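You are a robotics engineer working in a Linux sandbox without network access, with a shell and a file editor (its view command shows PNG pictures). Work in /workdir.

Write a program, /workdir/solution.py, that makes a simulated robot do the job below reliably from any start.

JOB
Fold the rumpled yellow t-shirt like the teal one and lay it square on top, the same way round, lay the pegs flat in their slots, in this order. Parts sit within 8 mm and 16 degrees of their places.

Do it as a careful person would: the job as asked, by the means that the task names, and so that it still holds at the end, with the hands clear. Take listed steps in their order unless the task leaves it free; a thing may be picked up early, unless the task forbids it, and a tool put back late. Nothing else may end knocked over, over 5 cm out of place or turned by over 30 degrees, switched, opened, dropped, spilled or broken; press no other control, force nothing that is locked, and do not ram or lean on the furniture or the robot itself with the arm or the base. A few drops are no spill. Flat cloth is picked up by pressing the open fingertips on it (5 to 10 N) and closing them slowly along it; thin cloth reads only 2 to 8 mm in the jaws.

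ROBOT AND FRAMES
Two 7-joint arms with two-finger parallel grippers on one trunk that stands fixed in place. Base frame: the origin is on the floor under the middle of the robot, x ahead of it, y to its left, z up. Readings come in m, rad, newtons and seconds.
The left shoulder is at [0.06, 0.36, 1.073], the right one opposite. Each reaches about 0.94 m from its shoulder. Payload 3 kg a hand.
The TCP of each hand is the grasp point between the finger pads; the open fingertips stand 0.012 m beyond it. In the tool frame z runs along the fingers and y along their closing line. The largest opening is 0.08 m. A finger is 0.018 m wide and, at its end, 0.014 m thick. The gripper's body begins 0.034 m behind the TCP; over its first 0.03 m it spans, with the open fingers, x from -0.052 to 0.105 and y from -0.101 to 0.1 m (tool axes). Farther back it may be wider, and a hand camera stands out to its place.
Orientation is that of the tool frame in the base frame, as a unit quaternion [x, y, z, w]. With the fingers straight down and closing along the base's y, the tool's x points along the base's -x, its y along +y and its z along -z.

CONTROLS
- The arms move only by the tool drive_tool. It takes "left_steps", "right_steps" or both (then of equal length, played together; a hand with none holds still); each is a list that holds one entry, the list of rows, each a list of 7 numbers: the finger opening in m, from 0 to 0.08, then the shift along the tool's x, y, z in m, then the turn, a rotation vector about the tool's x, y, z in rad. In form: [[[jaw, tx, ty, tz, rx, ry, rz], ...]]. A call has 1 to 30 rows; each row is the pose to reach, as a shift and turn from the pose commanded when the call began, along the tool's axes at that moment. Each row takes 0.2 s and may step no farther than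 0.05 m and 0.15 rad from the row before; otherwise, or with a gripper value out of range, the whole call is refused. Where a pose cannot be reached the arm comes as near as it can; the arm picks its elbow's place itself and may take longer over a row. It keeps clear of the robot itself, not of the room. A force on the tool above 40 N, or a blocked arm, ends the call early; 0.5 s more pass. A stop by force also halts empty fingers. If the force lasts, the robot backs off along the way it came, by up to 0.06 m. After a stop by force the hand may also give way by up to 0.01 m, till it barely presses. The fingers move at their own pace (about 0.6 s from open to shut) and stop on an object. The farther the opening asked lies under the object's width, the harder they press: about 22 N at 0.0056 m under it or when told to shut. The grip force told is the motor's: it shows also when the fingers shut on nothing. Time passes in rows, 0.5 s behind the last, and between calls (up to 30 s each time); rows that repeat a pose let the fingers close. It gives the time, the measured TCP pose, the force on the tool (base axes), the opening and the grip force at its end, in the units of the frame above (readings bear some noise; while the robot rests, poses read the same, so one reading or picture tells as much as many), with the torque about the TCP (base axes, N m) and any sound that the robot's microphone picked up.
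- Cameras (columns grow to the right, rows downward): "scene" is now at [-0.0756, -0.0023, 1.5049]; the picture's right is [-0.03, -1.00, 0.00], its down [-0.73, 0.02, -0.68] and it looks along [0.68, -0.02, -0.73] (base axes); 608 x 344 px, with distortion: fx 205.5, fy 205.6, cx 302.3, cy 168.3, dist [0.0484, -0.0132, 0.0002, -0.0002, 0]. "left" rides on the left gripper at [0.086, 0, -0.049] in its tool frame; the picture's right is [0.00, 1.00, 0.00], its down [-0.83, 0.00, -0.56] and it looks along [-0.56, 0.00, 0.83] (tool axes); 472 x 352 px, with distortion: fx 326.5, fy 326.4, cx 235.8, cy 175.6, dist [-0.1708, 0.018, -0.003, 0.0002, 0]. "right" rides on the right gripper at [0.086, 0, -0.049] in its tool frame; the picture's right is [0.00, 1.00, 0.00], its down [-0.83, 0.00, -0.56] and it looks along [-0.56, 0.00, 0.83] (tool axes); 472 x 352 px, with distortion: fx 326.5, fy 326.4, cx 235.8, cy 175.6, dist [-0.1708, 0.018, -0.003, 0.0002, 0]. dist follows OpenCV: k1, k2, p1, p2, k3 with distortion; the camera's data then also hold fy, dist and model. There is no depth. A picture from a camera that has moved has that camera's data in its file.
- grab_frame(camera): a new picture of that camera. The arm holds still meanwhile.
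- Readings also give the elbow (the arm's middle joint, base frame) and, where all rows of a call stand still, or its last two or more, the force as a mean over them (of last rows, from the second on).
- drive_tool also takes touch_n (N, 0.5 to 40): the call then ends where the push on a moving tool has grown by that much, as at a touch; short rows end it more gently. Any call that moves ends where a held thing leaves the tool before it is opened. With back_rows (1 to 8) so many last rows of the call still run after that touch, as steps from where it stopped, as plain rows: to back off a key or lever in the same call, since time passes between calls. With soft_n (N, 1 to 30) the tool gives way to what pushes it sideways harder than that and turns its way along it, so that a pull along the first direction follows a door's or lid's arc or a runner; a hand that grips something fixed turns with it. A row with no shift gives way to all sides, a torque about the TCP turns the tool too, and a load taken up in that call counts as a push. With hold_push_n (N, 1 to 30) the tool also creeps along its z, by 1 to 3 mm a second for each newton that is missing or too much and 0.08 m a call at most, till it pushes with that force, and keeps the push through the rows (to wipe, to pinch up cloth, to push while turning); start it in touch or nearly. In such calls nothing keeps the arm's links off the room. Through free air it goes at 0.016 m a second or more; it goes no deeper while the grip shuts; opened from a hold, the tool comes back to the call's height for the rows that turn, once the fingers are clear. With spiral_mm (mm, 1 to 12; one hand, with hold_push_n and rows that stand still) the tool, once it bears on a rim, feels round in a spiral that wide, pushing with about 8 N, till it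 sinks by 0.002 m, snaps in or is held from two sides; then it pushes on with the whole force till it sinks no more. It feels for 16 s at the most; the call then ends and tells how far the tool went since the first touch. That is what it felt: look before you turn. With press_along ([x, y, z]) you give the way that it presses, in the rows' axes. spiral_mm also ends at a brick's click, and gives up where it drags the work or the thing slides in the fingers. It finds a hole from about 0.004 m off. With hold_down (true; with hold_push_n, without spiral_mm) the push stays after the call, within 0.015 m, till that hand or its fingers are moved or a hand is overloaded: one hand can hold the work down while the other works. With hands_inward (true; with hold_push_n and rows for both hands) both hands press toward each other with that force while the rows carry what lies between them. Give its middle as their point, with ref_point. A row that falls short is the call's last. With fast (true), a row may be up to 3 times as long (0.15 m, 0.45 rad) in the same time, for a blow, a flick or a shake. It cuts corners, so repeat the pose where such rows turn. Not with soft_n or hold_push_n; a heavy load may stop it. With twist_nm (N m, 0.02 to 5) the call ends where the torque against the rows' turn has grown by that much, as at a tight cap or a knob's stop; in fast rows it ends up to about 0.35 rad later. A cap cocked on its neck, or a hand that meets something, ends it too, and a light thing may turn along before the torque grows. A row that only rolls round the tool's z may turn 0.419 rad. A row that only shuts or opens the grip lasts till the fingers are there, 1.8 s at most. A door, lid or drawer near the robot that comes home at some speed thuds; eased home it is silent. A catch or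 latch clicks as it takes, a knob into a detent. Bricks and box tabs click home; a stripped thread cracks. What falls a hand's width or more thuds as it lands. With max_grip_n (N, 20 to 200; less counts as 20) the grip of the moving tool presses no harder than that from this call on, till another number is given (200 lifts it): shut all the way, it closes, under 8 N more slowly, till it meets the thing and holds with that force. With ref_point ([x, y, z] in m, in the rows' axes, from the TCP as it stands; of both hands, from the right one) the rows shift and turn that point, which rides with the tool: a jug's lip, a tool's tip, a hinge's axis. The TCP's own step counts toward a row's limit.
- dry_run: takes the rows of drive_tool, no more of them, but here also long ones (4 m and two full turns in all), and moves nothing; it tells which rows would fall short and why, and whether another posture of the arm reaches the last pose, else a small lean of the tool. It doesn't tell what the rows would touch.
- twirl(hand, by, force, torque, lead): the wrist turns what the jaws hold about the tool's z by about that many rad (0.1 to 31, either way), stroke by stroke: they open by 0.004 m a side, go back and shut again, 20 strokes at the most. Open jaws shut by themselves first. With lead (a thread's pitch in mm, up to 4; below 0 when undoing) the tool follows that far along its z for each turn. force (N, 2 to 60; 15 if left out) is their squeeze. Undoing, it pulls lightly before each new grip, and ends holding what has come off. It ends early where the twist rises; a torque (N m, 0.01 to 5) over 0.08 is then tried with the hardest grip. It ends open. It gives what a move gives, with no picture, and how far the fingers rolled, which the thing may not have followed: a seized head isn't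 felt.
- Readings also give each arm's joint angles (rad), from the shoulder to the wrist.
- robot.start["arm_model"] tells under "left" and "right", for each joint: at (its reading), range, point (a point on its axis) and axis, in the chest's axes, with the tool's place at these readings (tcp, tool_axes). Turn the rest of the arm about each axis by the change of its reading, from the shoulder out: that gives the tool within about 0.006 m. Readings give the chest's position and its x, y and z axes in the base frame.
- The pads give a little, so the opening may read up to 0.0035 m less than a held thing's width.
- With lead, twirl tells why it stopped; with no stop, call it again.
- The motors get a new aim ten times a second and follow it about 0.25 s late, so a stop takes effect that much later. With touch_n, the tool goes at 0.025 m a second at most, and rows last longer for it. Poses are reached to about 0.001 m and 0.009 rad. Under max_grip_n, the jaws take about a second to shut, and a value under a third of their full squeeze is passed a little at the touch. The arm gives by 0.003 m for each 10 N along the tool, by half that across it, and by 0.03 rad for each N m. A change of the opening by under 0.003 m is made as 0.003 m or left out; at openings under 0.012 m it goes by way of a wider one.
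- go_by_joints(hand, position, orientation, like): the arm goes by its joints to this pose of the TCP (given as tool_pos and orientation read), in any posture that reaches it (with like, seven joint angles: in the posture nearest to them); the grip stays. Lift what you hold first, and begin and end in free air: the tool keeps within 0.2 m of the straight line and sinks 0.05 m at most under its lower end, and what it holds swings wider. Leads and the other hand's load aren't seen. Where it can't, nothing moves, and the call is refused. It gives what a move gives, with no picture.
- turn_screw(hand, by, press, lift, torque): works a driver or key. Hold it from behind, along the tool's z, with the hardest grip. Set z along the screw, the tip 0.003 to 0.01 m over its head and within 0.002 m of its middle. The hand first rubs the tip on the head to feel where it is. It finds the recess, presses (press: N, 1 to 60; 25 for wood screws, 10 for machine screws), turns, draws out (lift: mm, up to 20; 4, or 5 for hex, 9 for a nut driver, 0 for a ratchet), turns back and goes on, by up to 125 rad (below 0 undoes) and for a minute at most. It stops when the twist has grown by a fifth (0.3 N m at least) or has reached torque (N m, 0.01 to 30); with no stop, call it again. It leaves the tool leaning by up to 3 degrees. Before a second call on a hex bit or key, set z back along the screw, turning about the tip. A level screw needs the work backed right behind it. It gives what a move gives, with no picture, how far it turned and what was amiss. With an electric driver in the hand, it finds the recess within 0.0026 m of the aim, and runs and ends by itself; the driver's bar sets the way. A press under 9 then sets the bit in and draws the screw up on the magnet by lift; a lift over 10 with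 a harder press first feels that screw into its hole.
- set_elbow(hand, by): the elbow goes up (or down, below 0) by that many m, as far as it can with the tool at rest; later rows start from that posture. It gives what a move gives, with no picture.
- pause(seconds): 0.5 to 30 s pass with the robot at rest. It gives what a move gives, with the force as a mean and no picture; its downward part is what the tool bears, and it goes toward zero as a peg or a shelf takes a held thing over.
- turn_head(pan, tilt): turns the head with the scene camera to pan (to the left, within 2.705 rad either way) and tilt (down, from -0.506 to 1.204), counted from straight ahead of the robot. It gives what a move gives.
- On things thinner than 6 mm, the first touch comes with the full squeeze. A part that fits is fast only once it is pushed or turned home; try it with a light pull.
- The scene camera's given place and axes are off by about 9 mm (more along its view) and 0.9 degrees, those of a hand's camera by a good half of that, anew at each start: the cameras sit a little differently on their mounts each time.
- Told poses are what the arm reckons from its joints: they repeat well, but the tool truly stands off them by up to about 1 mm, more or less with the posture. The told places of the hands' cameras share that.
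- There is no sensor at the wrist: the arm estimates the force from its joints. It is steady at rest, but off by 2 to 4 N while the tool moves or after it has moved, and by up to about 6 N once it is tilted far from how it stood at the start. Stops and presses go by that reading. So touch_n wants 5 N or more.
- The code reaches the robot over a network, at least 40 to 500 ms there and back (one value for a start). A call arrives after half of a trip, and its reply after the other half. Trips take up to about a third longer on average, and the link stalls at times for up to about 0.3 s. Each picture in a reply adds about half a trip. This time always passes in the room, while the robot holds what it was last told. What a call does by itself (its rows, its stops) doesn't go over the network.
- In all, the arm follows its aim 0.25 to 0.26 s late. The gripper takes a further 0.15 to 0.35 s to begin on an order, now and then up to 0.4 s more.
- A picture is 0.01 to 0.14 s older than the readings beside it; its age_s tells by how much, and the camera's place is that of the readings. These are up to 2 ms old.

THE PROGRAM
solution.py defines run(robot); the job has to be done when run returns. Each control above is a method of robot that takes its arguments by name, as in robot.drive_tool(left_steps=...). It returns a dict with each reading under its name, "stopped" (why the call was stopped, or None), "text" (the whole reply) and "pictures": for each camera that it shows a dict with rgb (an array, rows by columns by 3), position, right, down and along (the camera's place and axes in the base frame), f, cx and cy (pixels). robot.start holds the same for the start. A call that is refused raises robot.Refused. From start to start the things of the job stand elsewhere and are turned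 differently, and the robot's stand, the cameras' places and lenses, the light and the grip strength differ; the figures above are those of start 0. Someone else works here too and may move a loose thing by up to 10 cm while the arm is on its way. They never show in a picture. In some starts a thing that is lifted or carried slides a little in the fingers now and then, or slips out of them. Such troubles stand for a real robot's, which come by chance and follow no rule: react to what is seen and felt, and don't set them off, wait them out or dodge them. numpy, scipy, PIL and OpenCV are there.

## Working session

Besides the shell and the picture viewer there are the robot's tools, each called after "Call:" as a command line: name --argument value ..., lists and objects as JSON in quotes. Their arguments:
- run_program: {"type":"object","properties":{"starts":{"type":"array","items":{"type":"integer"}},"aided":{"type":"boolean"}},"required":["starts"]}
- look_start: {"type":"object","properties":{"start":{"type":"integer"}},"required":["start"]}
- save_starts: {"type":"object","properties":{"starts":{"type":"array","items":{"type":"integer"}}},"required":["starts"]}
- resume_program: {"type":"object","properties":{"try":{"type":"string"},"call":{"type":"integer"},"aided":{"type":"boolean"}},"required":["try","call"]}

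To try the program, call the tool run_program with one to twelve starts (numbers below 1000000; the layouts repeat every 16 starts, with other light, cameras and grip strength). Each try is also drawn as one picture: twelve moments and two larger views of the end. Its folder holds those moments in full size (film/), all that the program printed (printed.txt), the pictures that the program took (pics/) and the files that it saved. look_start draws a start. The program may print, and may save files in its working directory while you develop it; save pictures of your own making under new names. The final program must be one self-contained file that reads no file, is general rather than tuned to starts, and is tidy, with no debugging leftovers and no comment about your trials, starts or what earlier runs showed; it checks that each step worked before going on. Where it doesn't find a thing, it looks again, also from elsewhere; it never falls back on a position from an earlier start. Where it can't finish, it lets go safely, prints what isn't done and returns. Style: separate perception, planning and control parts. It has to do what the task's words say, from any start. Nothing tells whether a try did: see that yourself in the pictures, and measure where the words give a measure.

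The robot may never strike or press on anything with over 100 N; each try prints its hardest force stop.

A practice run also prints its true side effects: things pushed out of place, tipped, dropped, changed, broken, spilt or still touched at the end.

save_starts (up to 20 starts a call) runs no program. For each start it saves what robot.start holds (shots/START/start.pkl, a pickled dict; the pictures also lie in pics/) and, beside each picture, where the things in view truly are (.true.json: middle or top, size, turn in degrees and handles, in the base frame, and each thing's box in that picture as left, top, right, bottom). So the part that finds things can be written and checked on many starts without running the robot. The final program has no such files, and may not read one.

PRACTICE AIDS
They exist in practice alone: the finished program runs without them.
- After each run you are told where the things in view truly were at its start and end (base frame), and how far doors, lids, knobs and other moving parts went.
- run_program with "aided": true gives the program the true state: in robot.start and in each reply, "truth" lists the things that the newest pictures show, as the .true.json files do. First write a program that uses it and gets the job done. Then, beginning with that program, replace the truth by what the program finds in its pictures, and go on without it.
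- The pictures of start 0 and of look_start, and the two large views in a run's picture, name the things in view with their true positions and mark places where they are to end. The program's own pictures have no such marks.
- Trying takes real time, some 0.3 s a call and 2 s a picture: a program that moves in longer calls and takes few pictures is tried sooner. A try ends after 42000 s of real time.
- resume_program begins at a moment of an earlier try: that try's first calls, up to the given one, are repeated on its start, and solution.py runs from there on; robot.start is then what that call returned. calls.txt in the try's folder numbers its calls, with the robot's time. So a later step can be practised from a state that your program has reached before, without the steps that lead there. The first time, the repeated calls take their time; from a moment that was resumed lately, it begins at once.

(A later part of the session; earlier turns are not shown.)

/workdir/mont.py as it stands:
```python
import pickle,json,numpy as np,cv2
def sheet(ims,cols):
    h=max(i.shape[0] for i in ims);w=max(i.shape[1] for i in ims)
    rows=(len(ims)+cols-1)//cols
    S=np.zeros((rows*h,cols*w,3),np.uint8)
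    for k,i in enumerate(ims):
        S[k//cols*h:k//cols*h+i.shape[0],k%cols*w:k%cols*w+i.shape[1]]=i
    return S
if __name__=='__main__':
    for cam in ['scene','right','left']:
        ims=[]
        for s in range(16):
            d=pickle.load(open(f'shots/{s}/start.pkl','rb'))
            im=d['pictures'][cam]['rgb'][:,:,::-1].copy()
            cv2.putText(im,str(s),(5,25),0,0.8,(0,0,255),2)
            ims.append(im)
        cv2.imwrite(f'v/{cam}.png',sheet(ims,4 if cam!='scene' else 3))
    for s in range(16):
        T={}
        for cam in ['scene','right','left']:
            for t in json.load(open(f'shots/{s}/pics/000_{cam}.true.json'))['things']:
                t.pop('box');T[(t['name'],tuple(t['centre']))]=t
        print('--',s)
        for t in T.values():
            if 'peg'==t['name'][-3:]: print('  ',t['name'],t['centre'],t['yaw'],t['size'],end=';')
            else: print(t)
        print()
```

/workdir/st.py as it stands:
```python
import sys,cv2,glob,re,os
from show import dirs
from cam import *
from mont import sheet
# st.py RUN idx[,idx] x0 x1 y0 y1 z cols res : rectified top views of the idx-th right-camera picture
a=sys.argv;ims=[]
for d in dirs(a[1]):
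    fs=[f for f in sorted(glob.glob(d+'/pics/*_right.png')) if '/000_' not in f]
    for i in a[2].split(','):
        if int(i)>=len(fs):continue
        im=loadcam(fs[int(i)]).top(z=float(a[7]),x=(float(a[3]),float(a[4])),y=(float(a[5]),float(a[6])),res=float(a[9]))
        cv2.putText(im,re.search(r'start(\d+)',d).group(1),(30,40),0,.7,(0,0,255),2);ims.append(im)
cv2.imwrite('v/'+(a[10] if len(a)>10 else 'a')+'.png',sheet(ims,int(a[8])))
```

Call:
run_program --starts '[0,1,2,3,4,5,6,7,8,9,10,11]' --aided true

```text
start 0: the program ran to its end; ended at 153 s after 55 calls; force stops 0; side effects: none; picture: runs/014_start0/film.png
truly, at the start (base frame, m): yellow t-shirt middle [0.821, -0.126, 0.772], its own corners (two of the hem, then the upper outer ends) [[0.742, -0.13, 0.741], [0.814, -0.122, 0.741], [0.87, -0.224, 0.741], [0.766, -0.049, 0.741]], the middle of its top edge [0.905, -0.148, 0.745], 21% lying open; peg holder middle [0.862, 0.3, 0.753], turned -92.0 degrees; red peg middle [0.747, 0.37, 0.754], turned -8.0 degrees; red peg middle [0.745, 0.304, 0.754], turned -178.0 degrees; red peg middle [0.742, 0.238, 0.754], turned 3.0 degrees; red peg middle [0.643, 0.348, 0.754], turned 167.0 degrees; red peg middle [0.64, 0.268, 0.754], turned -16.0 degrees; cork mat middle [0.757, 0.304, 0.743], turned -92.0 degrees
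truly, at the end (base frame, m): yellow t-shirt middle [0.733, 0.07, 0.755], its own corners (two of the hem, then the upper outer ends) [[0.775, 0.192, 0.751], [0.829, -0.025, 0.75], [0.794, 0.074, 0.746], [0.811, 0.114, 0.741]], the middle of its top edge [0.836, 0.055, 0.742], 32% lying open; peg holder middle [0.862, 0.3, 0.753], turned -92.0 degrees; red peg middle [0.747, 0.37, 0.754], turned -8.0 degrees; red peg middle [0.745, 0.304, 0.754], turned -178.0 degrees; red peg middle [0.742, 0.238, 0.754], turned 3.0 degrees; red peg middle [0.643, 0.348, 0.754], turned 167.0 degrees; red peg middle [0.64, 0.268, 0.754], turned -16.0 degrees; cork mat middle [0.757, 0.304, 0.743], turned -92.0 degrees; hall door lever middle [0.589, -0.834, 1.021], turned to -0.0 degrees (shut 0.0, open 40.0); folded teal t-shirt middle [0.782, -0.498, 0.777], turned -91.0 degrees; folded red t-shirt middle [0.781, -0.496, 0.756], turned -94.0 degrees; white laundry board middle [0.78, -0.495, 0.743], turned -92.0 degrees; hall door middle [0.3, -0.834, 0.999], turned to 0.0 degrees (shut 0.0, open 100.0)
truly, parts that move: hall door lever turns from 0 (shut) to 40 (open) degrees: -0 at the start, -0 to -0 on the way, -0 at the end; hall door turns from 0 (shut) to 100 (open) degrees: 0 at the start, 0 to 0 on the way, 0 at the end

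start 1: the program ran to its end; ended at 148 s after 50 calls; force stops 0; side effects: pile board was pushed out of place; picture: runs/014_start1/film.png
truly, at the start (base frame, m): yellow t-shirt middle [0.821, -0.126, 0.772], its own corners (two of the hem, then the upper outer ends) [[0.742, -0.13, 0.741], [0.814, -0.122, 0.741], [0.87, -0.225, 0.741], [0.766, -0.049, 0.741]], the middle of its top edge [0.905, -0.149, 0.745], 21% lying open; peg holder middle [0.864, 0.285, 0.753], turned -90.0 degrees; red peg middle [0.748, 0.352, 0.754], turned -6.0 degrees; red peg middle [0.747, 0.286, 0.754], turned -176.0 degrees; red peg middle [0.747, 0.22, 0.754], turned 5.0 degrees; red peg middle [0.645, 0.327, 0.754], turned 169.0 degrees; red peg middle [0.644, 0.247, 0.754], turned -14.0 degrees
truly, at the end (base frame, m): yellow t-shirt middle [0.854, -0.12, 0.784], its own corners (two of the hem, then the upper outer ends) [[0.907, -0.071, 0.746], [0.751, -0.098, 0.742], [0.873, -0.131, 0.741], [0.811, -0.116, 0.78]], the middle of its top edge [0.884, -0.162, 0.755], 16% lying open; peg holder middle [0.864, 0.285, 0.753], turned -90.0 degrees; red peg middle [0.748, 0.352, 0.754], turned -6.0 degrees; red peg middle [0.747, 0.286, 0.754], turned -176.0 degrees; red peg middle [0.747, 0.22, 0.754], turned 5.0 degrees; red peg middle [0.645, 0.327, 0.754], turned 169.0 degrees; red peg middle [0.644, 0.247, 0.754], turned -14.0 degrees; cork mat middle [0.759, 0.286, 0.743], turned -90.0 degrees; folded teal t-shirt middle [0.719, -0.231, 0.777], turned -101.0 degrees; folded red t-shirt middle [0.717, -0.232, 0.756], turned -103.0 degrees; white laundry board middle [0.717, -0.228, 0.743], turned -102.0 degrees

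start 2: the program ran to its end; ended at 138 s after 55 calls; force stops 0; side effects: pile board was pushed out of place; picture: runs/014_start2/film.png
truly, at the start (base frame, m): yellow t-shirt middle [0.821, -0.126, 0.772], its own corners (two of the hem, then the upper outer ends) [[0.742, -0.13, 0.741], [0.814, -0.122, 0.741], [0.87, -0.224, 0.741], [0.766, -0.049, 0.741]], the middle of its top edge [0.905, -0.148, 0.745], 21% lying open; peg holder middle [0.863, 0.295, 0.753], turned -90.0 degrees; red peg middle [0.746, 0.361, 0.754], turned -6.0 degrees; red peg middle [0.746, 0.295, 0.754], turned -176.0 degrees; red peg middle [0.746, 0.229, 0.754], turned 5.0 degrees; red peg middle [0.643, 0.335, 0.754], turned 169.0 degrees; red peg middle [0.643, 0.255, 0.754], turned -14.0 degrees; cork mat middle [0.758, 0.295, 0.743], turned -90.0 degrees
truly, at the end (base frame, m): yellow t-shirt middle [0.736, -0.382, 0.802], its own corners (two of the hem, then the upper outer ends) [[0.784, -0.288, 0.816], [0.732, -0.231, 0.751], [0.799, -0.513, 0.775], [0.754, -0.36, 0.821]], the middle of its top edge [0.828, -0.434, 0.843], 29% lying open; peg holder middle [0.863, 0.295, 0.753], turned -90.0 degrees; red peg middle [0.746, 0.361, 0.754], turned -6.0 degrees; red peg middle [0.746, 0.295, 0.754], turned -176.0 degrees; red peg middle [0.746, 0.229, 0.754], turned 5.0 degrees; red peg middle [0.643, 0.335, 0.754], turned 169.0 degrees; red peg middle [0.643, 0.255, 0.754], turned -14.0 degrees; cork mat middle [0.758, 0.295, 0.743], turned -90.0 degrees; folded teal t-shirt middle [0.745, -0.422, 0.777], turned -57.0 degrees; hall door lever middle [0.589, -0.834, 1.021], turned to -0.0 degrees (shut 0.0, open 40.0); folded red t-shirt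 middle [0.741, -0.424, 0.756], turned -60.0 degrees; white laundry board middle [0.741, -0.421, 0.743], turned -59.0 degrees; hall door middle [0.3, -0.834, 0.999], turned to 0.0 degrees (shut 0.0, open 100.0)
truly, parts that move: hall door lever turns from 0 (shut) to 40 (open) degrees: -0 at the start, -0 to -0 on the way, -0 at the end; hall door turns from 0 (shut) to 100 (open) degrees: 0 at the start, 0 to 0 on the way, 0 at the end

start 3: the program ran to its end; ended at 153 s after 50 calls; force stops 1, the hardest at 50 N; side effects: pile board was pushed out of place; picture: runs/014_start3/film.png
truly, at the start (base frame, m): yellow t-shirt middle [0.821, -0.126, 0.772], its own corners (two of the hem, then the upper outer ends) [[0.742, -0.13, 0.741], [0.814, -0.122, 0.741], [0.87, -0.225, 0.741], [0.766, -0.049, 0.741]], the middle of its top edge [0.905, -0.149, 0.745], 21% lying open; peg holder middle [0.863, 0.295, 0.753], turned -90.0 degrees; red peg middle [0.746, 0.361, 0.754], turned -6.0 degrees; red peg middle [0.746, 0.295, 0.754], turned -176.0 degrees; red peg middle [0.746, 0.229, 0.754], turned 5.0 degrees; red peg middle [0.643, 0.335, 0.754], turned 169.0 degrees; red peg middle [0.643, 0.255, 0.754], turned -14.0 degrees; cork mat middle [0.758, 0.295, 0.743], turned -90.0 degrees
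truly, at the end (base frame, m): yellow t-shirt middle [0.839, -0.117, 0.778], its own corners (two of the hem, then the upper outer ends) [[0.895, -0.098, 0.743], [0.769, -0.059, 0.742], [0.802, -0.147, 0.741], [0.839, -0.151, 0.763]], the middle of its top edge [0.849, -0.136, 0.752], 15% lying open; peg holder middle [0.863, 0.295, 0.753], turned -90.0 degrees; red peg middle [0.746, 0.361, 0.754], turned -6.0 degrees; red peg middle [0.746, 0.295, 0.754], turned -176.0 degrees; red peg middle [0.746, 0.229, 0.754], turned 5.0 degrees; red peg middle [0.643, 0.335, 0.754], turned 169.0 degrees; red peg middle [0.643, 0.255, 0.754], turned -14.0 degrees; cork mat middle [0.758, 0.295, 0.743], turned -90.0 degrees; folded teal t-shirt middle [0.73, -0.254, 0.777], turned -108.0 degrees; folded red t-shirt middle [0.728, -0.248, 0.756], turned -111.0 degrees; white laundry board middle [0.728, -0.25, 0.743], turned -110.0 degrees
truly, parts that move: hall door lever turns from 0 (shut) to 40 (open) degrees: -0 at the start, -0 to -0 on the way, -0 at the end

start 4: the program ran to its end; ended at 157 s after 55 calls; force stops 0; side effects: none; picture: runs/014_start4/film.png
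truly, at the start (base frame, m): yellow t-shirt middle [0.821, -0.126, 0.772], its own corners (two of the hem, then the upper outer ends) [[0.742, -0.13, 0.741], [0.814, -0.122, 0.741], [0.87, -0.225, 0.741], [0.766, -0.049, 0.741]], the middle of its top edge [0.905, -0.149, 0.745], 21% lying open; peg holder middle [0.863, 0.295, 0.753], turned -90.0 degrees; red peg middle [0.746, 0.361, 0.754], turned -6.0 degrees; red peg middle [0.746, 0.295, 0.754], turned -176.0 degrees; red peg middle [0.746, 0.229, 0.754], turned 5.0 degrees; red peg middle [0.643, 0.335, 0.754], turned 169.0 degrees; red peg middle [0.643, 0.255, 0.754], turned -14.0 degrees
truly, at the end (base frame, m): yellow t-shirt middle [0.723, 0.07, 0.752], its own corners (two of the hem, then the upper outer ends) [[0.795, 0.164, 0.744], [0.808, 0.017, 0.743], [0.798, 0.083, 0.744], [0.788, 0.055, 0.751]], the middle of its top edge [0.836, 0.066, 0.742], 32% lying open; peg holder middle [0.863, 0.295, 0.753], turned -90.0 degrees; red peg middle [0.746, 0.361, 0.754], turned -6.0 degrees; red peg middle [0.746, 0.295, 0.754], turned -176.0 degrees; red peg middle [0.746, 0.229, 0.754], turned 5.0 degrees; red peg middle [0.643, 0.335, 0.754], turned 169.0 degrees; red peg middle [0.643, 0.255, 0.754], turned -14.0 degrees; cork mat middle [0.758, 0.295, 0.743], turned -90.0 degrees; hall door lever middle [0.588, -0.834, 1.021], turned to -0.0 degrees (shut 0.0, open 40.0); folded teal t-shirt middle [0.763, -0.501, 0.777], turned -88.0 degrees; folded red t-shirt middle [0.762, -0.497, 0.756], turned -90.0 degrees; white laundry board middle [0.76, -0.499, 0.743], turned -89.0 degrees; hall door middle [0.3, -0.834, 0.999], turned to 0.0 degrees (shut 0.0, open 100.0)
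truly, parts that move: hall door lever turns from 0 (shut) to 40 (open) degrees: -0 at the start, -0 to -0 on the way, -0 at the end; hall door turns from 0 (shut) to 100 (open) degrees: 0 at the start, 0 to 0 on the way, 0 at the end

start 5: the program ran to its end; ended at 131 s after 50 calls; force stops 0; side effects: pile board was pushed out of place; picture: runs/014_start5/film.png
truly, at the start (base frame, m): yellow t-shirt middle [0.821, -0.126, 0.772], its own corners (two of the hem, then the upper outer ends) [[0.742, -0.13, 0.741], [0.814, -0.122, 0.741], [0.87, -0.224, 0.741], [0.766, -0.049, 0.741]], the middle of its top edge [0.905, -0.148, 0.745], 21% lying open; peg holder middle [0.863, 0.29, 0.753], turned -90.0 degrees; red peg middle [0.746, 0.356, 0.754], turned -6.0 degrees; red peg middle [0.746, 0.29, 0.754], turned -176.0 degrees; red peg middle [0.746, 0.224, 0.754], turned 5.0 degrees; red peg middle [0.643, 0.33, 0.754], turned 169.0 degrees; red peg middle [0.643, 0.25, 0.754], turned -14.0 degrees
truly, at the end (base frame, m): yellow t-shirt middle [0.751, 0.069, 0.755], its own corners (two of the hem, then the upper outer ends) [[0.805, 0.202, 0.76], [0.795, -0.059, 0.75], [0.823, 0.024, 0.741], [0.822, 0.123, 0.743]], the middle of its top edge [0.866, 0.065, 0.742], 36% lying open; peg holder middle [0.863, 0.29, 0.753], turned -90.0 degrees; red peg middle [0.746, 0.356, 0.754], turned -6.0 degrees; red peg middle [0.746, 0.29, 0.754], turned -176.0 degrees; red peg middle [0.746, 0.224, 0.754], turned 5.0 degrees; red peg middle [0.643, 0.33, 0.754], turned 169.0 degrees; red peg middle [0.643, 0.25, 0.754], turned -14.0 degrees; cork mat middle [0.758, 0.29, 0.743], turned -90.0 degrees; folded teal t-shirt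 middle [0.709, -0.185, 0.777], turned -83.0 degrees; folded red t-shirt middle [0.709, -0.178, 0.756], turned -85.0 degrees; white laundry board middle [0.706, -0.183, 0.743], turned -84.0 degrees
truly, parts that move: hall door lever turns from 0 (shut) to 40 (open) degrees: -0 at the start, -0 to -0 on the way, -0 at the end

start 6: the program ran to its end; ended at 155 s after 55 calls; force stops 0; side effects: none; picture: runs/014_start6/film.png
truly, at the start (base frame, m): yellow t-shirt middle [0.821, -0.126, 0.772], its own corners (two of the hem, then the upper outer ends) [[0.742, -0.13, 0.741], [0.814, -0.122, 0.741], [0.87, -0.224, 0.741], [0.766, -0.049, 0.741]], the middle of its top edge [0.905, -0.148, 0.745], 21% lying open; peg holder middle [0.861, 0.264, 0.753], turned -92.0 degrees; red peg middle [0.746, 0.333, 0.754], turned -8.0 degrees; red peg middle [0.745, 0.267, 0.754], turned -178.0 degrees; red peg middle [0.743, 0.201, 0.754], turned 3.0 degrees; red peg middle [0.643, 0.31, 0.754], turned 167.0 degrees; red peg middle [0.64, 0.23, 0.754], turned -16.0 degrees
truly, at the end (base frame, m): yellow t-shirt middle [0.841, -0.109, 0.775], its own corners (two of the hem, then the upper outer ends) [[0.892, -0.09, 0.741], [0.748, -0.104, 0.742], [0.849, -0.16, 0.741], [0.857, -0.116, 0.749]], the middle of its top edge [0.899, -0.133, 0.746], 17% lying open; peg holder middle [0.861, 0.264, 0.753], turned -92.0 degrees; red peg middle [0.746, 0.333, 0.754], turned -8.0 degrees; red peg middle [0.745, 0.267, 0.754], turned -178.0 degrees; red peg middle [0.743, 0.201, 0.754], turned 3.0 degrees; red peg middle [0.643, 0.31, 0.754], turned 167.0 degrees; red peg middle [0.64, 0.23, 0.754], turned -16.0 degrees; cork mat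 middle [0.757, 0.267, 0.743], turned -92.0 degrees; folded teal t-shirt middle [0.725, -0.457, 0.777], turned -80.0 degrees; folded red t-shirt middle [0.724, -0.447, 0.756], turned -82.0 degrees; white laundry board middle [0.721, -0.454, 0.743], turned -81.0 degrees; hall door lever middle [0.589, -0.834, 1.021], turned to -0.0 degrees (shut 0.0, open 40.0)
truly, parts that move: hall door lever turns from 0 (shut) to 40 (open) degrees: -0 at the start, -0 to -0 on the way, -0 at the end

start 7: the program ran to its end; ended at 157 s after 50 calls; force stops 0; side effects: pile board was pushed out of place; picture: runs/014_start7/film.png
truly, at the start (base frame, m): yellow t-shirt middle [0.821, -0.126, 0.772], its own corners (two of the hem, then the upper outer ends) [[0.742, -0.13, 0.741], [0.814, -0.122, 0.741], [0.87, -0.225, 0.741], [0.766, -0.049, 0.741]], the middle of its top edge [0.905, -0.149, 0.745], 21% lying open; peg holder middle [0.863, 0.295, 0.753], turned -90.0 degrees; red peg middle [0.746, 0.361, 0.754], turned -6.0 degrees; red peg middle [0.746, 0.295, 0.754], turned -176.0 degrees; red peg middle [0.746, 0.229, 0.754], turned 5.0 degrees; red peg middle [0.643, 0.335, 0.754], turned 169.0 degrees; red peg middle [0.643, 0.255, 0.754], turned -14.0 degrees; cork mat middle [0.758, 0.295, 0.743], turned -90.0 degrees
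truly, at the end (base frame, m): yellow t-shirt middle [0.756, -0.095, 0.79], its own corners (two of the hem, then the upper outer ends) [[0.775, 0.001, 0.769], [0.851, -0.03, 0.743], [0.777, -0.016, 0.741], [0.824, -0.112, 0.805]], the middle of its top edge [0.867, -0.134, 0.766], 23% lying open; peg holder middle [0.863, 0.295, 0.753], turned -90.0 degrees; red peg middle [0.746, 0.361, 0.754], turned -6.0 degrees; red peg middle [0.746, 0.295, 0.754], turned -176.0 degrees; red peg middle [0.746, 0.229, 0.754], turned 5.0 degrees; red peg middle [0.643, 0.335, 0.754], turned 169.0 degrees; red peg middle [0.643, 0.255, 0.754], turned -14.0 degrees; cork mat middle [0.758, 0.295, 0.743], turned -90.0 degrees; folded teal t-shirt middle [0.708, -0.191, 0.777], turned -84.0 degrees; folded red t-shirt middle [0.708, -0.184, 0.756], turned -86.0 degrees; white laundry board middle [0.704, -0.188, 0.743], turned -85.0 degrees

start 8: the program ran to its end; ended at 142 s after 55 calls; force stops 2, the hardest at 40 N; side effects: none; picture: runs/014_start8/film.png
truly, at the start (base frame, m): yellow t-shirt middle [0.821, -0.126, 0.772], its own corners (two of the hem, then the upper outer ends) [[0.742, -0.13, 0.741], [0.814, -0.122, 0.741], [0.87, -0.224, 0.741], [0.766, -0.049, 0.741]], the middle of its top edge [0.905, -0.148, 0.745], 21% lying open; peg holder middle [0.863, 0.295, 0.753], turned -90.0 degrees; red peg middle [0.746, 0.361, 0.754], turned -6.0 degrees; red peg middle [0.746, 0.295, 0.754], turned -176.0 degrees; red peg middle [0.746, 0.229, 0.754], turned 5.0 degrees; red peg middle [0.643, 0.335, 0.754], turned 169.0 degrees; red peg middle [0.643, 0.255, 0.754], turned -14.0 degrees
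truly, at the end (base frame, m): yellow t-shirt middle [0.822, -0.126, 0.773], its own corners (two of the hem, then the upper outer ends) [[0.878, -0.077, 0.743], [0.773, -0.061, 0.741], [0.826, -0.125, 0.741], [0.842, -0.132, 0.751]], the middle of its top edge [0.86, -0.126, 0.742], 18% lying open; peg holder middle [0.863, 0.295, 0.753], turned -90.0 degrees; red peg middle [0.746, 0.361, 0.754], turned -6.0 degrees; red peg middle [0.746, 0.295, 0.754], turned -176.0 degrees; red peg middle [0.746, 0.229, 0.754], turned 5.0 degrees; red peg middle [0.643, 0.335, 0.754], turned 169.0 degrees; red peg middle [0.643, 0.255, 0.754], turned -14.0 degrees; cork mat middle [0.758, 0.295, 0.743], turned -90.0 degrees; folded teal t-shirt middle [0.763, -0.497, 0.777], turned -101.0 degrees; hall door lever middle [0.589, -0.834, 1.021], turned to -0.0 degrees (shut 0.0, open 40.0); folded red t-shirt middle [0.762, -0.498, 0.756], turned -103.0 degrees; white laundry board middle [0.761, -0.494, 0.743], turned -102.0 degrees; hall door middle [0.3, -0.834, 0.999], turned to 0.0 degrees (shut 0.0, open 100.0)
truly, parts that move: hall door lever turns from 0 (shut) to 40 (open) degrees: -0 at the start, -0 to -0 on the way, -0 at the end; hall door turns from 0 (shut) to 100 (open) degrees: 0 at the start, 0 to 0 on the way, 0 at the end

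start 9: the program ran to its end; ended at 128 s after 50 calls; force stops 0; side effects: pile board was pushed out of place; picture: runs/014_start9/film.png
truly, at the start (base frame, m): yellow t-shirt middle [0.821, -0.126, 0.772], its own corners (two of the hem, then the upper outer ends) [[0.742, -0.13, 0.741], [0.814, -0.122, 0.741], [0.87, -0.224, 0.741], [0.766, -0.049, 0.741]], the middle of its top edge [0.905, -0.148, 0.745], 21% lying open; peg holder middle [0.857, 0.293, 0.753], turned -96.0 degrees; red peg middle [0.748, 0.371, 0.754], turned -12.0 degrees; red peg middle [0.74, 0.305, 0.754], turned 178.0 degrees; red peg middle [0.733, 0.239, 0.754], turned -1.0 degrees; red peg middle [0.642, 0.356, 0.754], turned 163.0 degrees; red peg middle [0.634, 0.276, 0.754], turned -20.0 degrees
truly, at the end (base frame, m): yellow t-shirt middle [0.741, 0.073, 0.753], its own corners (two of the hem, then the upper outer ends) [[0.81, 0.195, 0.747], [0.812, -0.047, 0.748], [0.836, 0.033, 0.741], [0.801, 0.097, 0.745]], the middle of its top edge [0.847, 0.093, 0.742], 34% lying open; peg holder middle [0.857, 0.293, 0.753], turned -96.0 degrees; red peg middle [0.748, 0.371, 0.754], turned -12.0 degrees; red peg middle [0.74, 0.305, 0.754], turned 178.0 degrees; red peg middle [0.733, 0.239, 0.754], turned -1.0 degrees; red peg middle [0.642, 0.356, 0.754], turned 163.0 degrees; red peg middle [0.634, 0.276, 0.754], turned -20.0 degrees; folded teal t-shirt middle [0.7, -0.308, 0.777], turned -131.0 degrees; cork mat middle [0.752, 0.304, 0.743], turned -96.0 degrees; folded red t-shirt middle [0.698, -0.301, 0.756], turned -134.0 degrees; white laundry board middle [0.7, -0.304, 0.743], turned -132.0 degrees

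start 10: the program ran to its end; ended at 156 s after 55 calls; force stops 0; side effects: none; picture: runs/014_start10/film.png
truly, at the start (base frame, m): yellow t-shirt middle [0.821, -0.126, 0.772], its own corners (two of the hem, then the upper outer ends) [[0.742, -0.13, 0.741], [0.814, -0.122, 0.741], [0.87, -0.224, 0.741], [0.766, -0.049, 0.741]], the middle of its top edge [0.905, -0.148, 0.745], 21% lying open; peg holder middle [0.861, 0.27, 0.753], turned -95.0 degrees; red peg middle [0.751, 0.347, 0.754], turned -11.0 degrees; red peg middle [0.745, 0.281, 0.754], turned 179.0 degrees; red peg middle [0.739, 0.215, 0.754], turned 0.0 degrees; red peg middle [0.646, 0.331, 0.754], turned 164.0 degrees; red peg middle [0.638, 0.251, 0.754], turned -19.0 degrees; cork mat middle [0.757, 0.28, 0.743], turned -95.0 degrees
truly, at the end (base frame, m): yellow t-shirt middle [0.725, 0.068, 0.754], its own corners (two of the hem, then the upper outer ends) [[0.785, 0.184, 0.755], [0.767, -0.018, 0.742], [0.824, -0.004, 0.741], [0.769, 0.073, 0.746]], the middle of its top edge [0.829, 0.079, 0.742], 35% lying open; peg holder middle [0.861, 0.27, 0.753], turned -95.0 degrees; red peg middle [0.751, 0.347, 0.754], turned -11.0 degrees; red peg middle [0.745, 0.281, 0.754], turned 179.0 degrees; red peg middle [0.739, 0.215, 0.754], turned 0.0 degrees; red peg middle [0.646, 0.331, 0.754], turned 164.0 degrees; red peg middle [0.638, 0.251, 0.754], turned -19.0 degrees; cork mat middle [0.757, 0.28, 0.743], turned -95.0 degrees; hall door lever middle [0.589, -0.834, 1.021], turned to -0.0 degrees (shut 0.0, open 40.0); folded teal t-shirt middle [0.77, -0.497, 0.777], turned -88.0 degrees; folded red t-shirt middle [0.769, -0.493, 0.756],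 turned -90.0 degrees; white laundry board middle [0.767, -0.494, 0.743], turned -89.0 degrees; hall door middle [0.3, -0.834, 0.999], turned to 0.0 degrees (shut 0.0, open 100.0)
truly, parts that move: hall door lever turns from 0 (shut) to 40 (open) degrees: -0 at the start, -0 to -0 on the way, -0 at the end; hall door turns from 0 (shut) to 100 (open) degrees: 0 at the start, 0 to 0 on the way, 0 at the end

start 11: the program ran to its end; ended at 122 s after 50 calls; force stops 0; side effects: pile board was pushed out of place; picture: runs/014_start11/film.png
truly, at the start (base frame, m): yellow t-shirt middle [0.821, -0.126, 0.772], its own corners (two of the hem, then the upper outer ends) [[0.742, -0.13, 0.741], [0.814, -0.122, 0.741], [0.87, -0.225, 0.741], [0.766, -0.049, 0.741]], the middle of its top edge [0.905, -0.149, 0.745], 21% lying open; peg holder middle [0.863, 0.304, 0.753], turned -96.0 degrees; red peg middle [0.754, 0.382, 0.754], turned -12.0 degrees; red peg middle [0.747, 0.317, 0.754], turned 178.0 degrees; red peg middle [0.739, 0.251, 0.754], turned -1.0 degrees; red peg middle [0.649, 0.368, 0.754], turned 163.0 degrees; red peg middle [0.64, 0.289, 0.754], turned -20.0 degrees; cork mat middle [0.759, 0.316, 0.743], turned -96.0 degrees
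truly, at the end (base frame, m): yellow t-shirt middle [0.743, 0.072, 0.754], its own corners (two of the hem, then the upper outer ends) [[0.799, 0.203, 0.744], [0.814, -0.047, 0.746], [0.808, 0.066, 0.741], [0.807, 0.128, 0.742]], the middle of its top edge [0.862, 0.057, 0.742], 36% lying open; peg holder middle [0.863, 0.304, 0.753], turned -96.0 degrees; red peg middle [0.754, 0.382, 0.754], turned -12.0 degrees; red peg middle [0.747, 0.317, 0.754], turned 178.0 degrees; red peg middle [0.739, 0.251, 0.754], turned -1.0 degrees; red peg middle [0.649, 0.368, 0.754], turned 163.0 degrees; red peg middle [0.64, 0.289, 0.754], turned -20.0 degrees; cork mat middle [0.759, 0.316, 0.743], turned -96.0 degrees; folded teal t-shirt middle [0.708, -0.186, 0.777], turned -82.0 degrees; folded red t-shirt middle [0.708, -0.178, 0.756], turned -85.0 degrees; white laundry board middle [0.705, -0.183, 0.743], turned -83.0 degrees
```

```bash
cd /workdir; python st.py 14 3,4 0.52 0.92 -0.32 0.26 0.748 6 0.0019; cat runs/014_start0/log.txt | sed 's/F\[[^]]*\]//g; s/ e-\?0\.[0-9]*,[0-9.]*//g; s/.press_along[^}]*//' | cut -c1-200 | tail -n +22
```

```text
[71.3] 13 rows 9s   | l [0.6   0.298 0.98 ] err 2mm 0deg  o0.0799 | r [ 0.582 -0.05   1.049] err 2mm 0deg  o0.0797
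rect [ 0.676 -0.044] [0.182 0.42 ] 1.5 out [0.001 0.014] [0.004 0.005]
[0.667, -0.254, 0.742]
[75.7] 13 rows 29s   | l [ 0.74  -0.039  0.762] err 2mm 0deg  o0.0401 | r [ 0.595 -0.042  0.764] err 2mm 0deg  o0.0398
[79.3] 3 rows 153s  {'hold_push_n': 7} | l [ 0.741 -0.039  0.758] err 3mm 0deg  o0.0038 | r [ 0.6   -0.041  0.759] err 6mm 0deg  o0.0038
d 0.14162061996757389
[81.2] 7 rows 113s stopped in row 6 (left hand): the arm was blocked (arm near the other arm); the commanded pose is now the measured one  | l [ 0.741 -0.04   0.907] err 93mm 1deg  o0.0036 | r [ 0.599
[86.6] 17 rows 201s   | l [0.86  0.147 0.984] err 6mm 1deg  o0.0036 | r [0.862 0.003 0.986] err 4mm 0deg  o0.0034
[90.8] 13 rows 153s   | l [0.637 0.143 0.774] err 3mm 0deg  o0.0036 | r [0.635 0.004 0.775] err 1mm 0deg  o0.0034
[92.4] 1 rows 42s   | l [0.637 0.144 0.774] err 0mm 0deg  o0.0295 | r [0.635 0.004 0.775] err 0mm 0deg  o0.0302
[94.0] 4 rows 27s   | l [0.611 0.185 0.875] err 2mm 0deg  o0.0295 | r [ 0.61  -0.042  0.877] err 1mm 0deg  o0.0302
[98.0] 15 rows 9s   | l [0.599 0.3   0.981] err 1mm 0deg  o0.0799 | r [0.58  0.061 1.05 ] err 1mm 0deg  o0.0797
rect [0.746 0.079] [0.232 0.239] -13.5 out [0.006 0.002] [0.004 0.011]
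[103.1] 18 rows 11s   | r [ 0.644 -0.49   0.763] err 1mm 0deg  o0.0797
[104.7] 4 rows 7s  {'hold_push_n': 12, } | r [ 0.644 -0.49   0.76 ] err 3mm 0deg  o0.0794
[110.7] 26 rows 37s  {'hold_push_n': 12, } | r [ 0.573 -0.198  0.76 ] err 3mm 1deg  o0.0794
[113.4] 8 rows 10s   | r [ 0.557 -0.16   1.074] err 6mm 0deg  o0.0797
[('folded tea', [0.709, -0.185], -82.0), ('folded red', [0.709, -0.177], -85.0), ('white laun', [0.706, -0.182], -83.0)]
[118.2] 19 rows 11s stopped in row 14 (left hand): the arm was blocked; the commanded pose is now the measured one  | l [0.658 0.259 0.89 ] err 142mm 13deg  o0.0499 | r [ 0.611 -0.043  0.919] err 167m
[120.2] 3 rows 7s  {'hold_push_n': 7} | l [0.657 0.258 0.884] err 6mm 0deg  o0.0 | r [ 0.611 -0.043  0.913] err 6mm 0deg  o0.0
[124.8] 15 rows 14s   | l [ 0.832 -0.063  1.04 ] err 1mm 0deg  o0.0 | r [ 0.862 -0.266  1.041] err 3mm 0deg  o0.0
[129.4] 12 rows 15s   | l [ 0.611 -0.093  0.826] err 2mm 0deg  o0.0 | r [ 0.64  -0.299  0.824] err 1mm 0deg  o0.0
[131.7] 1 rows 7s   | l [ 0.611 -0.094  0.825] err 1mm 0deg  o0.03 | r [ 0.64  -0.301  0.824] err 1mm 0deg  o0.03
[133.4] 4 rows 5s   | l [ 0.585 -0.048  0.925] err 1mm 0deg  o0.03 | r [ 0.616 -0.339  0.927] err 0mm 0deg  o0.03
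[137.4] 15 rows 13s   | l [0.6  0.3  0.98] err 1mm 0deg  o0.0799 | r [ 0.58  -0.185  1.051] err 1mm 0deg  o0.0799
rect [0.713 0.02 ] [0.2  0.19] 18.0 out [0.009 0.017] [0.008 0.002]
teal [ 0.709 -0.185] 8.0
[139.9] 5 rows 6s   | r [ 0.48  -0.184  0.95 ] err 1mm 0deg  o0.0799
[142.6] 7 rows 7s   | r [ 0.572 -0.198  0.764] err 1mm 0deg  o0.0799
[144.2] 4 rows 13s  {'hold_push_n': 12, } | r [ 0.572 -0.198  0.76 ] err 3mm 0deg  o0.0799
[150.3] 26 rows 47s  {'hold_push_n': 12, } | r [ 0.646 -0.489  0.76 ] err 3mm 1deg  o0.0799
[152.9] 9 rows 11s   | r [ 0.56  -0.478  1.074] err 6mm 1deg  o0.0799
[('folded tea', [0.782, -0.498], -91.0), ('folded red', [0.781, -0.496], -94.0), ('white laun', [0.78, -0.495], -92.0)]
23:45:08
```

View /workdir/v/a.png

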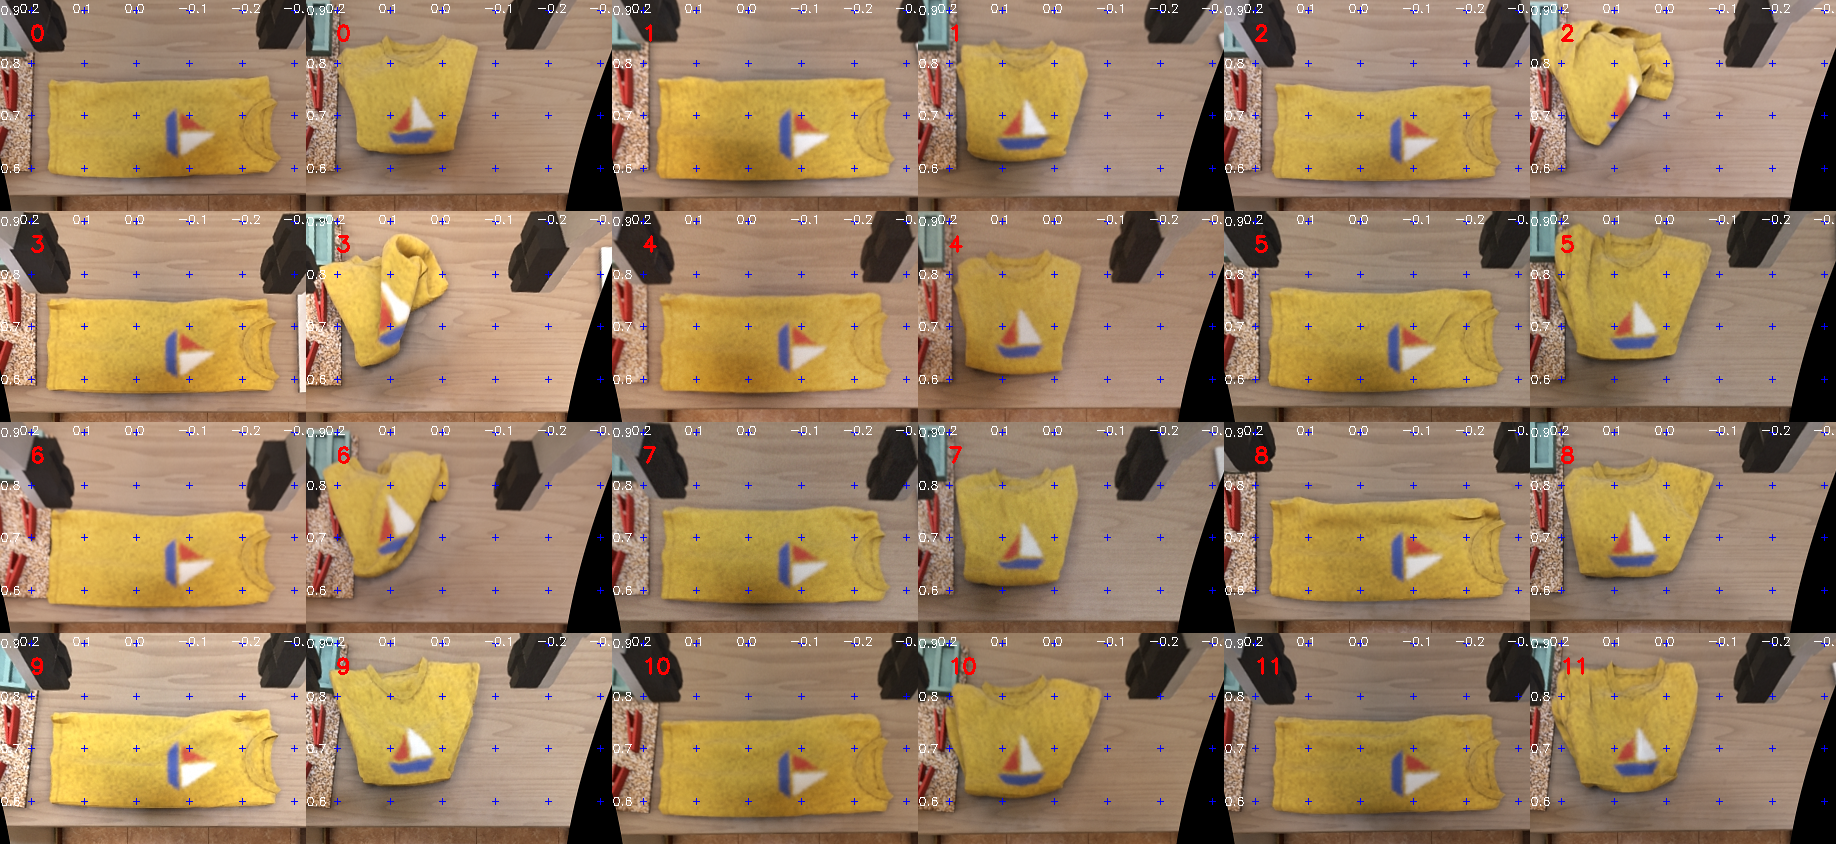

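```bash
cd /workdir; for s in 0 1 2 3 4 5 6 7 8 9 10 11; do echo "== $s"; cat runs/014_start$s/log.txt | sed 's/F\[[^]]*\]//g; s/ e-\?0\.[0-9]*,[0-9.]*//g; s/.press_along[^}]*//; s/; the commanded pose is now the measured one//; s/err //g; s/ [0-9]*deg//g; s/  */ /g' | awk '/^rect/{n++} n>=1' | grep -E "hold_push_n.: 7|stopped|^rect|fold" | cut -c1-190; done
```

```text
== 0
rect [ 0.676 -0.044] [0.182 0.42 ] 1.5 out [0.001 0.014] [0.004 0.005]
[79.3] 3 rows 153s {'hold_push_n': 7} | l [ 0.741 -0.039 0.758] 3mm o0.0038 | r [ 0.6 -0.041 0.759] 6mm o0.0038
[81.2] 7 rows 113s stopped in row 6 (left hand): the arm was blocked (arm near the other arm) | l [ 0.741 -0.04 0.907] 93mm o0.0036 | r [ 0.599 -0.04 0.905] 95mm o0.0036
rect [0.746 0.079] [0.232 0.239] -13.5 out [0.006 0.002] [0.004 0.011]
[('folded tea', [0.709, -0.185], -82.0), ('folded red', [0.709, -0.177], -85.0), ('white laun', [0.706, -0.182], -83.0)]
[118.2] 19 rows 11s stopped in row 14 (left hand): the arm was blocked | l [0.658 0.259 0.89 ] 142mm o0.0499 | r [ 0.611 -0.043 0.919] 167mm o0.0497
[120.2] 3 rows 7s {'hold_push_n': 7} | l [0.657 0.258 0.884] 6mm o0.0 | r [ 0.611 -0.043 0.913] 6mm o0.0
rect [0.713 0.02 ] [0.2 0.19] 18.0 out [0.009 0.017] [0.008 0.002]
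[('folded tea', [0.782, -0.498], -91.0), ('folded red', [0.781, -0.496], -94.0), ('white laun', [0.78, -0.495], -92.0)]
== 1
rect [ 0.674 -0.043] [0.19 0.429] 0.5 out [0.001 0.013] [0.006 0.005]
[86.5] 3 rows 521s {'hold_push_n': 7} | l [ 0.742 -0.044 0.758] 3mm o0.0066 | r [ 0.594 -0.043 0.758] 7mm o0.0063
[88.6] 7 rows 108s stopped in row 7 (left hand): the arm was blocked (arm near the other arm) | l [ 0.742 -0.044 0.93 ] 70mm o0.0066 | r [ 0.593 -0.043 0.93 ] 71mm o0.0059
rect [0.726 0.06 ] [0.22 0.226] 3.0 out [0.002 0.01 ] [0.006 0.011]
[('folded tea', [0.719, -0.231], -101.0), ('folded red', [0.717, -0.232], -103.0), ('white laun', [0.717, -0.228], -102.0)]
[131.7] 3 rows 52s {'hold_push_n': 7} | l [0.621 0.149 0.76 ] 4mm o0.0049 | r [ 0.632 -0.04 0.758] 6mm o0.0
rect [ 0.807 -0.129] [0.163 0.135] -4.5 out [0.014 0.009] [0.001 0.014]
== 2
rect [ 0.667 -0.042] [0.177 0.409] 0.5 out [0.001 0.012] [0.007 0.007]
[71.0] 3 rows 92s {'hold_push_n': 7} | l [ 0.738 -0.034 0.757] 4mm o0.0022 | r [ 0.592 -0.033 0.758] 5mm o0.0
[74.9] 7 rows 127s stopped in row 7 (left hand): the arm was blocked (arm near the other arm) | l [ 0.738 -0.034 0.973] 27mm o0.0022 | r [ 0.59 -0.034 0.972] 28mm o0.0
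rect [0.79 0.106] [0.205 0.214] 20.5 out [0.025 0.005] [0.004 0.011]
[('folded tea', [0.709, -0.193], -85.0), ('folded red', [0.71, -0.187], -87.0), ('white laun', [0.706, -0.19], -86.0)]
[111.3] 3 rows 136s {'hold_push_n': 7} | l [0.688 0.162 0.76 ] 8mm o0.0049 | r [ 0.751 -0.002 0.756] 11mm o0.0019
rect [ 0.731 -0.182] [0.219 0.228] 15.5 out [0.008 0.005] [0.031 0.018]
[('folded tea', [0.745, -0.422], -57.0), ('folded red', [0.741, -0.424], -60.0), ('white laun', [0.741, -0.421], -59.0)]
== 3
rect [ 0.664 -0.041] [0.176 0.421] 0.0 out [0.001 0.014] [0.001 0.003]
[89.7] 3 rows 328s {'hold_push_n': 7} | l [ 0.736 -0.04 0.757] 3mm o0.005 | r [ 0.59 -0.037 0.757] 8mm o0.0009
[92.0] 7 rows 101s stopped in row 7 (left hand): the arm was blocked (arm near the other arm) | l [ 0.735 -0.038 0.952] 48mm o0.0047 | r [ 0.589 -0.036 0.95 ] 50mm o0.0003
rect [0.758 0.099] [0.195 0.208] 25.0 out [0.007 0.003] [0.01 0.007]
[('folded tea', [0.73, -0.254], -108.0), ('folded red', [0.728, -0.248], -111.0), ('white laun', [0.728, -0.25], -110.0)]
[133.2] 3 rows 73s stopped in row 3 (left hand): the force on the tool passed its limit at 50 N (the readings are from after the stop) {'hold_push_n': 7} | l [0.636 0.138 0.761] 6mm o0.0059 
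rect [ 0.805 -0.103] [0.156 0.164] -14.5 out [0.016 0.006] [0.016 0.029]
== 4
rect [ 0.668 -0.042] [0.184 0.417] 0.0 out [0.002 0.012] [0.003 0.003]
[83.0] 3 rows 368s {'hold_push_n': 7} | l [ 0.741 -0.037 0.758] 2mm o0.0067 | r [ 0.592 -0.034 0.759] 7mm o0.0067
rect [0.723 0.07 ] [0.224 0.219] 3.5 out [0.001 0.012] [0.01 0.008]
[('folded tea', [0.709, -0.186], -82.0), ('folded red', [0.709, -0.178], -85.0), ('white laun', [0.705, -0.183], -83.0)]
[124.8] 18 rows 8s stopped in row 8 (left hand): the arm was blocked (forearm on something outside) | l [0.607 0.258 0.934] 201mm o0.05 | r [ 0.591 -0.113 0.994] 252mm o0.05
[126.8] 3 rows 7s {'hold_push_n': 7} | l [0.607 0.256 0.928] 5mm o0.0 | r [ 0.59 -0.113 0.986] 8mm o0.0
[127.9] 18 rows 4s stopped in row 2 (left hand): the arm was blocked | l [0.609 0.255 0.929] 414mm o0.0 | r [ 0.593 -0.111 0.983] 311mm o0.0
rect [0.702 0.022] [0.206 0.18 ] 17.5 out [0.009 0.017] [0.011 0.002]
[('folded tea', [0.763, -0.501], -88.0), ('folded red', [0.762, -0.497], -90.0), ('white laun', [0.76, -0.499], -89.0)]
== 5
rect [ 0.673 -0.04 ] [0.19 0.422] 1.0 out [0.001 0.014] [0.008 0.006]
[77.5] 3 rows 97s {'hold_push_n': 7} | l [ 0.744 -0.037 0.757] 4mm o0.0022 | r [ 0.592 -0.038 0.759] 5mm o0.0019
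rect [0.759 0.077] [0.239 0.275] -2.5 out [0.003 0.014] [0.013 0.002]
[('folded tea', [0.709, -0.185], -83.0), ('folded red', [0.709, -0.178], -85.0), ('white laun', [0.706, -0.183], -84.0)]
[112.2] 18 rows 7s stopped in row 8 (left hand): the arm was blocked (forearm on something outside) | l [0.624 0.274 0.936] 190mm o0.0496 | r [ 0.599 -0.116 0.993] 246mm o0.0499
[114.0] 3 rows 5s {'hold_push_n': 7} | l [0.625 0.275 0.932] 4mm o0.0 | r [ 0.599 -0.116 0.987] 6mm o0.0
[115.9] 18 rows 5s stopped in row 3 (left hand): the arm was blocked (forearm on something outside) | l [0.637 0.266 0.929] 386mm o0.0 | r [ 0.613 -0.106 0.976] 316mm o0.0
rect [0.747 0.026] [0.234 0.199] 19.5 out [0.008 0.025] [0.025 0.002]
== 6
rect [ 0.66 -0.039] [0.179 0.408] -0.5 out [0.001 0.016] [0.002 0.006]
[83.3] 3 rows 310s {'hold_push_n': 7} | l [ 0.732 -0.031 0.756] 3mm o0.0053 | r [ 0.584 -0.03 0.757] 8mm o0.0
[85.2] 7 rows 72s stopped in row 7 (left hand): the arm was blocked (arm near the other arm) | l [ 0.732 -0.033 0.917] 83mm o0.005 | r [ 0.582 -0.029 0.918] 82mm o0.0
rect [0.76 0.093] [0.216 0.219] 19.5 out [0.005 0.009] [0.006 0.004]
[('folded tea', [0.728, -0.261], -111.0), ('folded red', [0.726, -0.254], -113.0), ('white laun', [0.726, -0.257], -112.0)]
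[126.5] 3 rows 221s {'hold_push_n': 7} | l [0.652 0.152 0.759] 8mm o0.0043 | r [ 0.712 -0.02 0.754] 13mm o0.0
rect [ 0.789 -0.135] [0.141 0.119] -27.5 out [0.015 0.002] [0.005 0.021]
[('folded tea', [0.725, -0.457], -80.0), ('folded red', [0.724, -0.447], -82.0), ('white laun', [0.721, -0.454], -81.0)]
== 7
rect [ 0.666 -0.041] [0.178 0.411] 0.0 out [0.001 0.015] [0.004 0.003]
[82.5] 3 rows 320s {'hold_push_n': 7} | l [ 0.738 -0.036 0.758] 4mm o0.0061 | r [ 0.593 -0.035 0.757] 8mm o0.0046
rect [0.719 0.068] [0.215 0.222] 5.0 out [0.002 0.004] [0.006 0.003]
[('folded tea', [0.707, -0.191], -83.0), ('folded red', [0.707, -0.184], -86.0), ('white laun', [0.704, -0.188], -85.0)]
[133.9] 3 rows 86s {'hold_push_n': 7} | l [0.609 0.153 0.759] 9mm o0.0017 | r [ 0.623 -0.035 0.759] 8mm o0.0
rect [ 0.747 -0.1 ] [0.208 0.137] -18.5 out [0.013 0.004] [0.007 0.01 ]
== 8
rect [ 0.676 -0.047] [0.188 0.433] 1.5 out [0.001 0.011] [0.011 0.005]
[79.4] 3 rows 304s {'hold_push_n': 7} | l [ 0.741 -0.047 0.758] 3mm o0.0061 | r [ 0.596 -0.049 0.759] 6mm o0.0026
rect [0.734 0.057] [0.211 0.257] 3.5 out [0.003 0.019] [0.008 0.007]
[107.2] 24 rows 26s stopped in row 24 (right hand): the force on the tool passed its limit at 40 N (the readings are from after the stop) {'hold_push_n': 12, } | r [ 0.579 -0.228 0.755] 33mm
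[('folded tea', [0.73, -0.348], -128.0), ('folded red', [0.729, -0.341], -131.0), ('white laun', [0.73, -0.344], -130.0)]
[116.5] 3 rows 70s {'hold_push_n': 7} | l [0.632 0.162 0.756] 4mm o0.0026 | r [ 0.645 -0.062 0.754] 5mm o0.0
rect [ 0.78 -0.155] [0.162 0.118] -17.5 out [0.007 0.003] [0.012 0.012]
[134.9] 4 rows 4s stopped in row 3 (right hand): the force on the tool passed its limit at 40 N (the readings are from after the stop) {'hold_push_n': 12, } | r [ 0.626 -0.257 0.761] 3mm o0.
[('folded tea', [0.763, -0.497], -101.0), ('folded red', [0.762, -0.498], -103.0), ('white laun', [0.761, -0.494], -102.0)]
== 9
rect [ 0.68 -0.046] [0.181 0.418] 0.5 out [0.001 0.012] [0.002 0.004]
[79.4] 3 rows 286s {'hold_push_n': 7} | l [ 0.74 -0.041 0.756] 3mm o0.0046 | r [ 0.603 -0.04 0.759] 7mm o0.0021
[81.3] 7 rows 101s stopped in row 7 (left hand): the arm was blocked (arm near the other arm) | l [ 0.739 -0.041 0.932] 68mm o0.0042 | r [ 0.602 -0.041 0.933] 67mm o0.0021
rect [0.745 0.067] [0.226 0.262] 3.5 out [0.002 0.011] [0.01 0.01]
[('folded tea', [0.7, -0.308], -131.0), ('folded red', [0.698, -0.301], -134.0), ('white laun', [0.7, -0.304], -132.0)]
[114.4] 3 rows 32s {'hold_push_n': 7} | l [0.635 0.175 0.757] 6mm o0.0 | r [ 0.649 -0.054 0.758] 5mm o0.0
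rect [ 0.734 -0.048] [0.184 0.099] 19.0 out [0.011 0.008] [0.013 0.001]
== 10
rect [ 0.666 -0.045] [0.185 0.419] 2.0 out [0.001 0.013] [0.002 0.009]
[79.2] 3 rows 119s {'hold_push_n': 7} | l [ 0.741 -0.038 0.757] 3mm o0.0057 | r [ 0.587 -0.043 0.758] 7mm o0.0027
rect [0.72 0.063] [0.216 0.271] 3.5 out [0.004 0.017] [0.007 0.009]
[('folded tea', [0.707, -0.183], -82.0), ('folded red', [0.707, -0.175], -85.0), ('white laun', [0.703, -0.181], -83.0)]
[120.6] 3 rows 48s {'hold_push_n': 7} | l [0.631 0.176 0.762] 4mm o0.0 | r [ 0.646 -0.062 0.761] 5mm o0.0
rect [0.699 0.016] [0.199 0.198] 17.0 out [0.003 0.01 ] [0.017 0.003]
[('folded tea', [0.77, -0.497], -88.0), ('folded red', [0.769, -0.493], -90.0), ('white laun', [0.767, -0.494], -89.0)]
== 11
rect [ 0.67 -0.045] [0.18 0.415] 1.5 out [0.001 0.014] [0.005 0.008]
[70.7] 3 rows 98s {'hold_push_n': 7} | l [ 0.741 -0.039 0.756] 3mm o0.0019 | r [ 0.595 -0.041 0.758] 6mm o0.0019
[72.5] 7 rows 65s stopped in row 7 (left hand): the arm was blocked (arm near the other arm) | l [ 0.74 -0.039 0.922] 78mm o0.0019 | r [ 0.594 -0.04 0.922] 78mm o0.0019
rect [0.74 0.075] [0.237 0.261] 3.5 out [0.003 0.005] [0.006 0.012]
[('folded tea', [0.708, -0.186], -82.0), ('folded red', [0.708, -0.178], -85.0), ('white laun', [0.705, -0.183], -83.0)]
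[105.8] 3 rows 8s {'hold_push_n': 7} | l [0.617 0.182 0.764] 3mm o0.0 | r [ 0.63 -0.046 0.762] 5mm o0.0
rect [0.72 0.019] [0.215 0.189] 18.0 out [0.005 0.007] [0.019 0.002]
```

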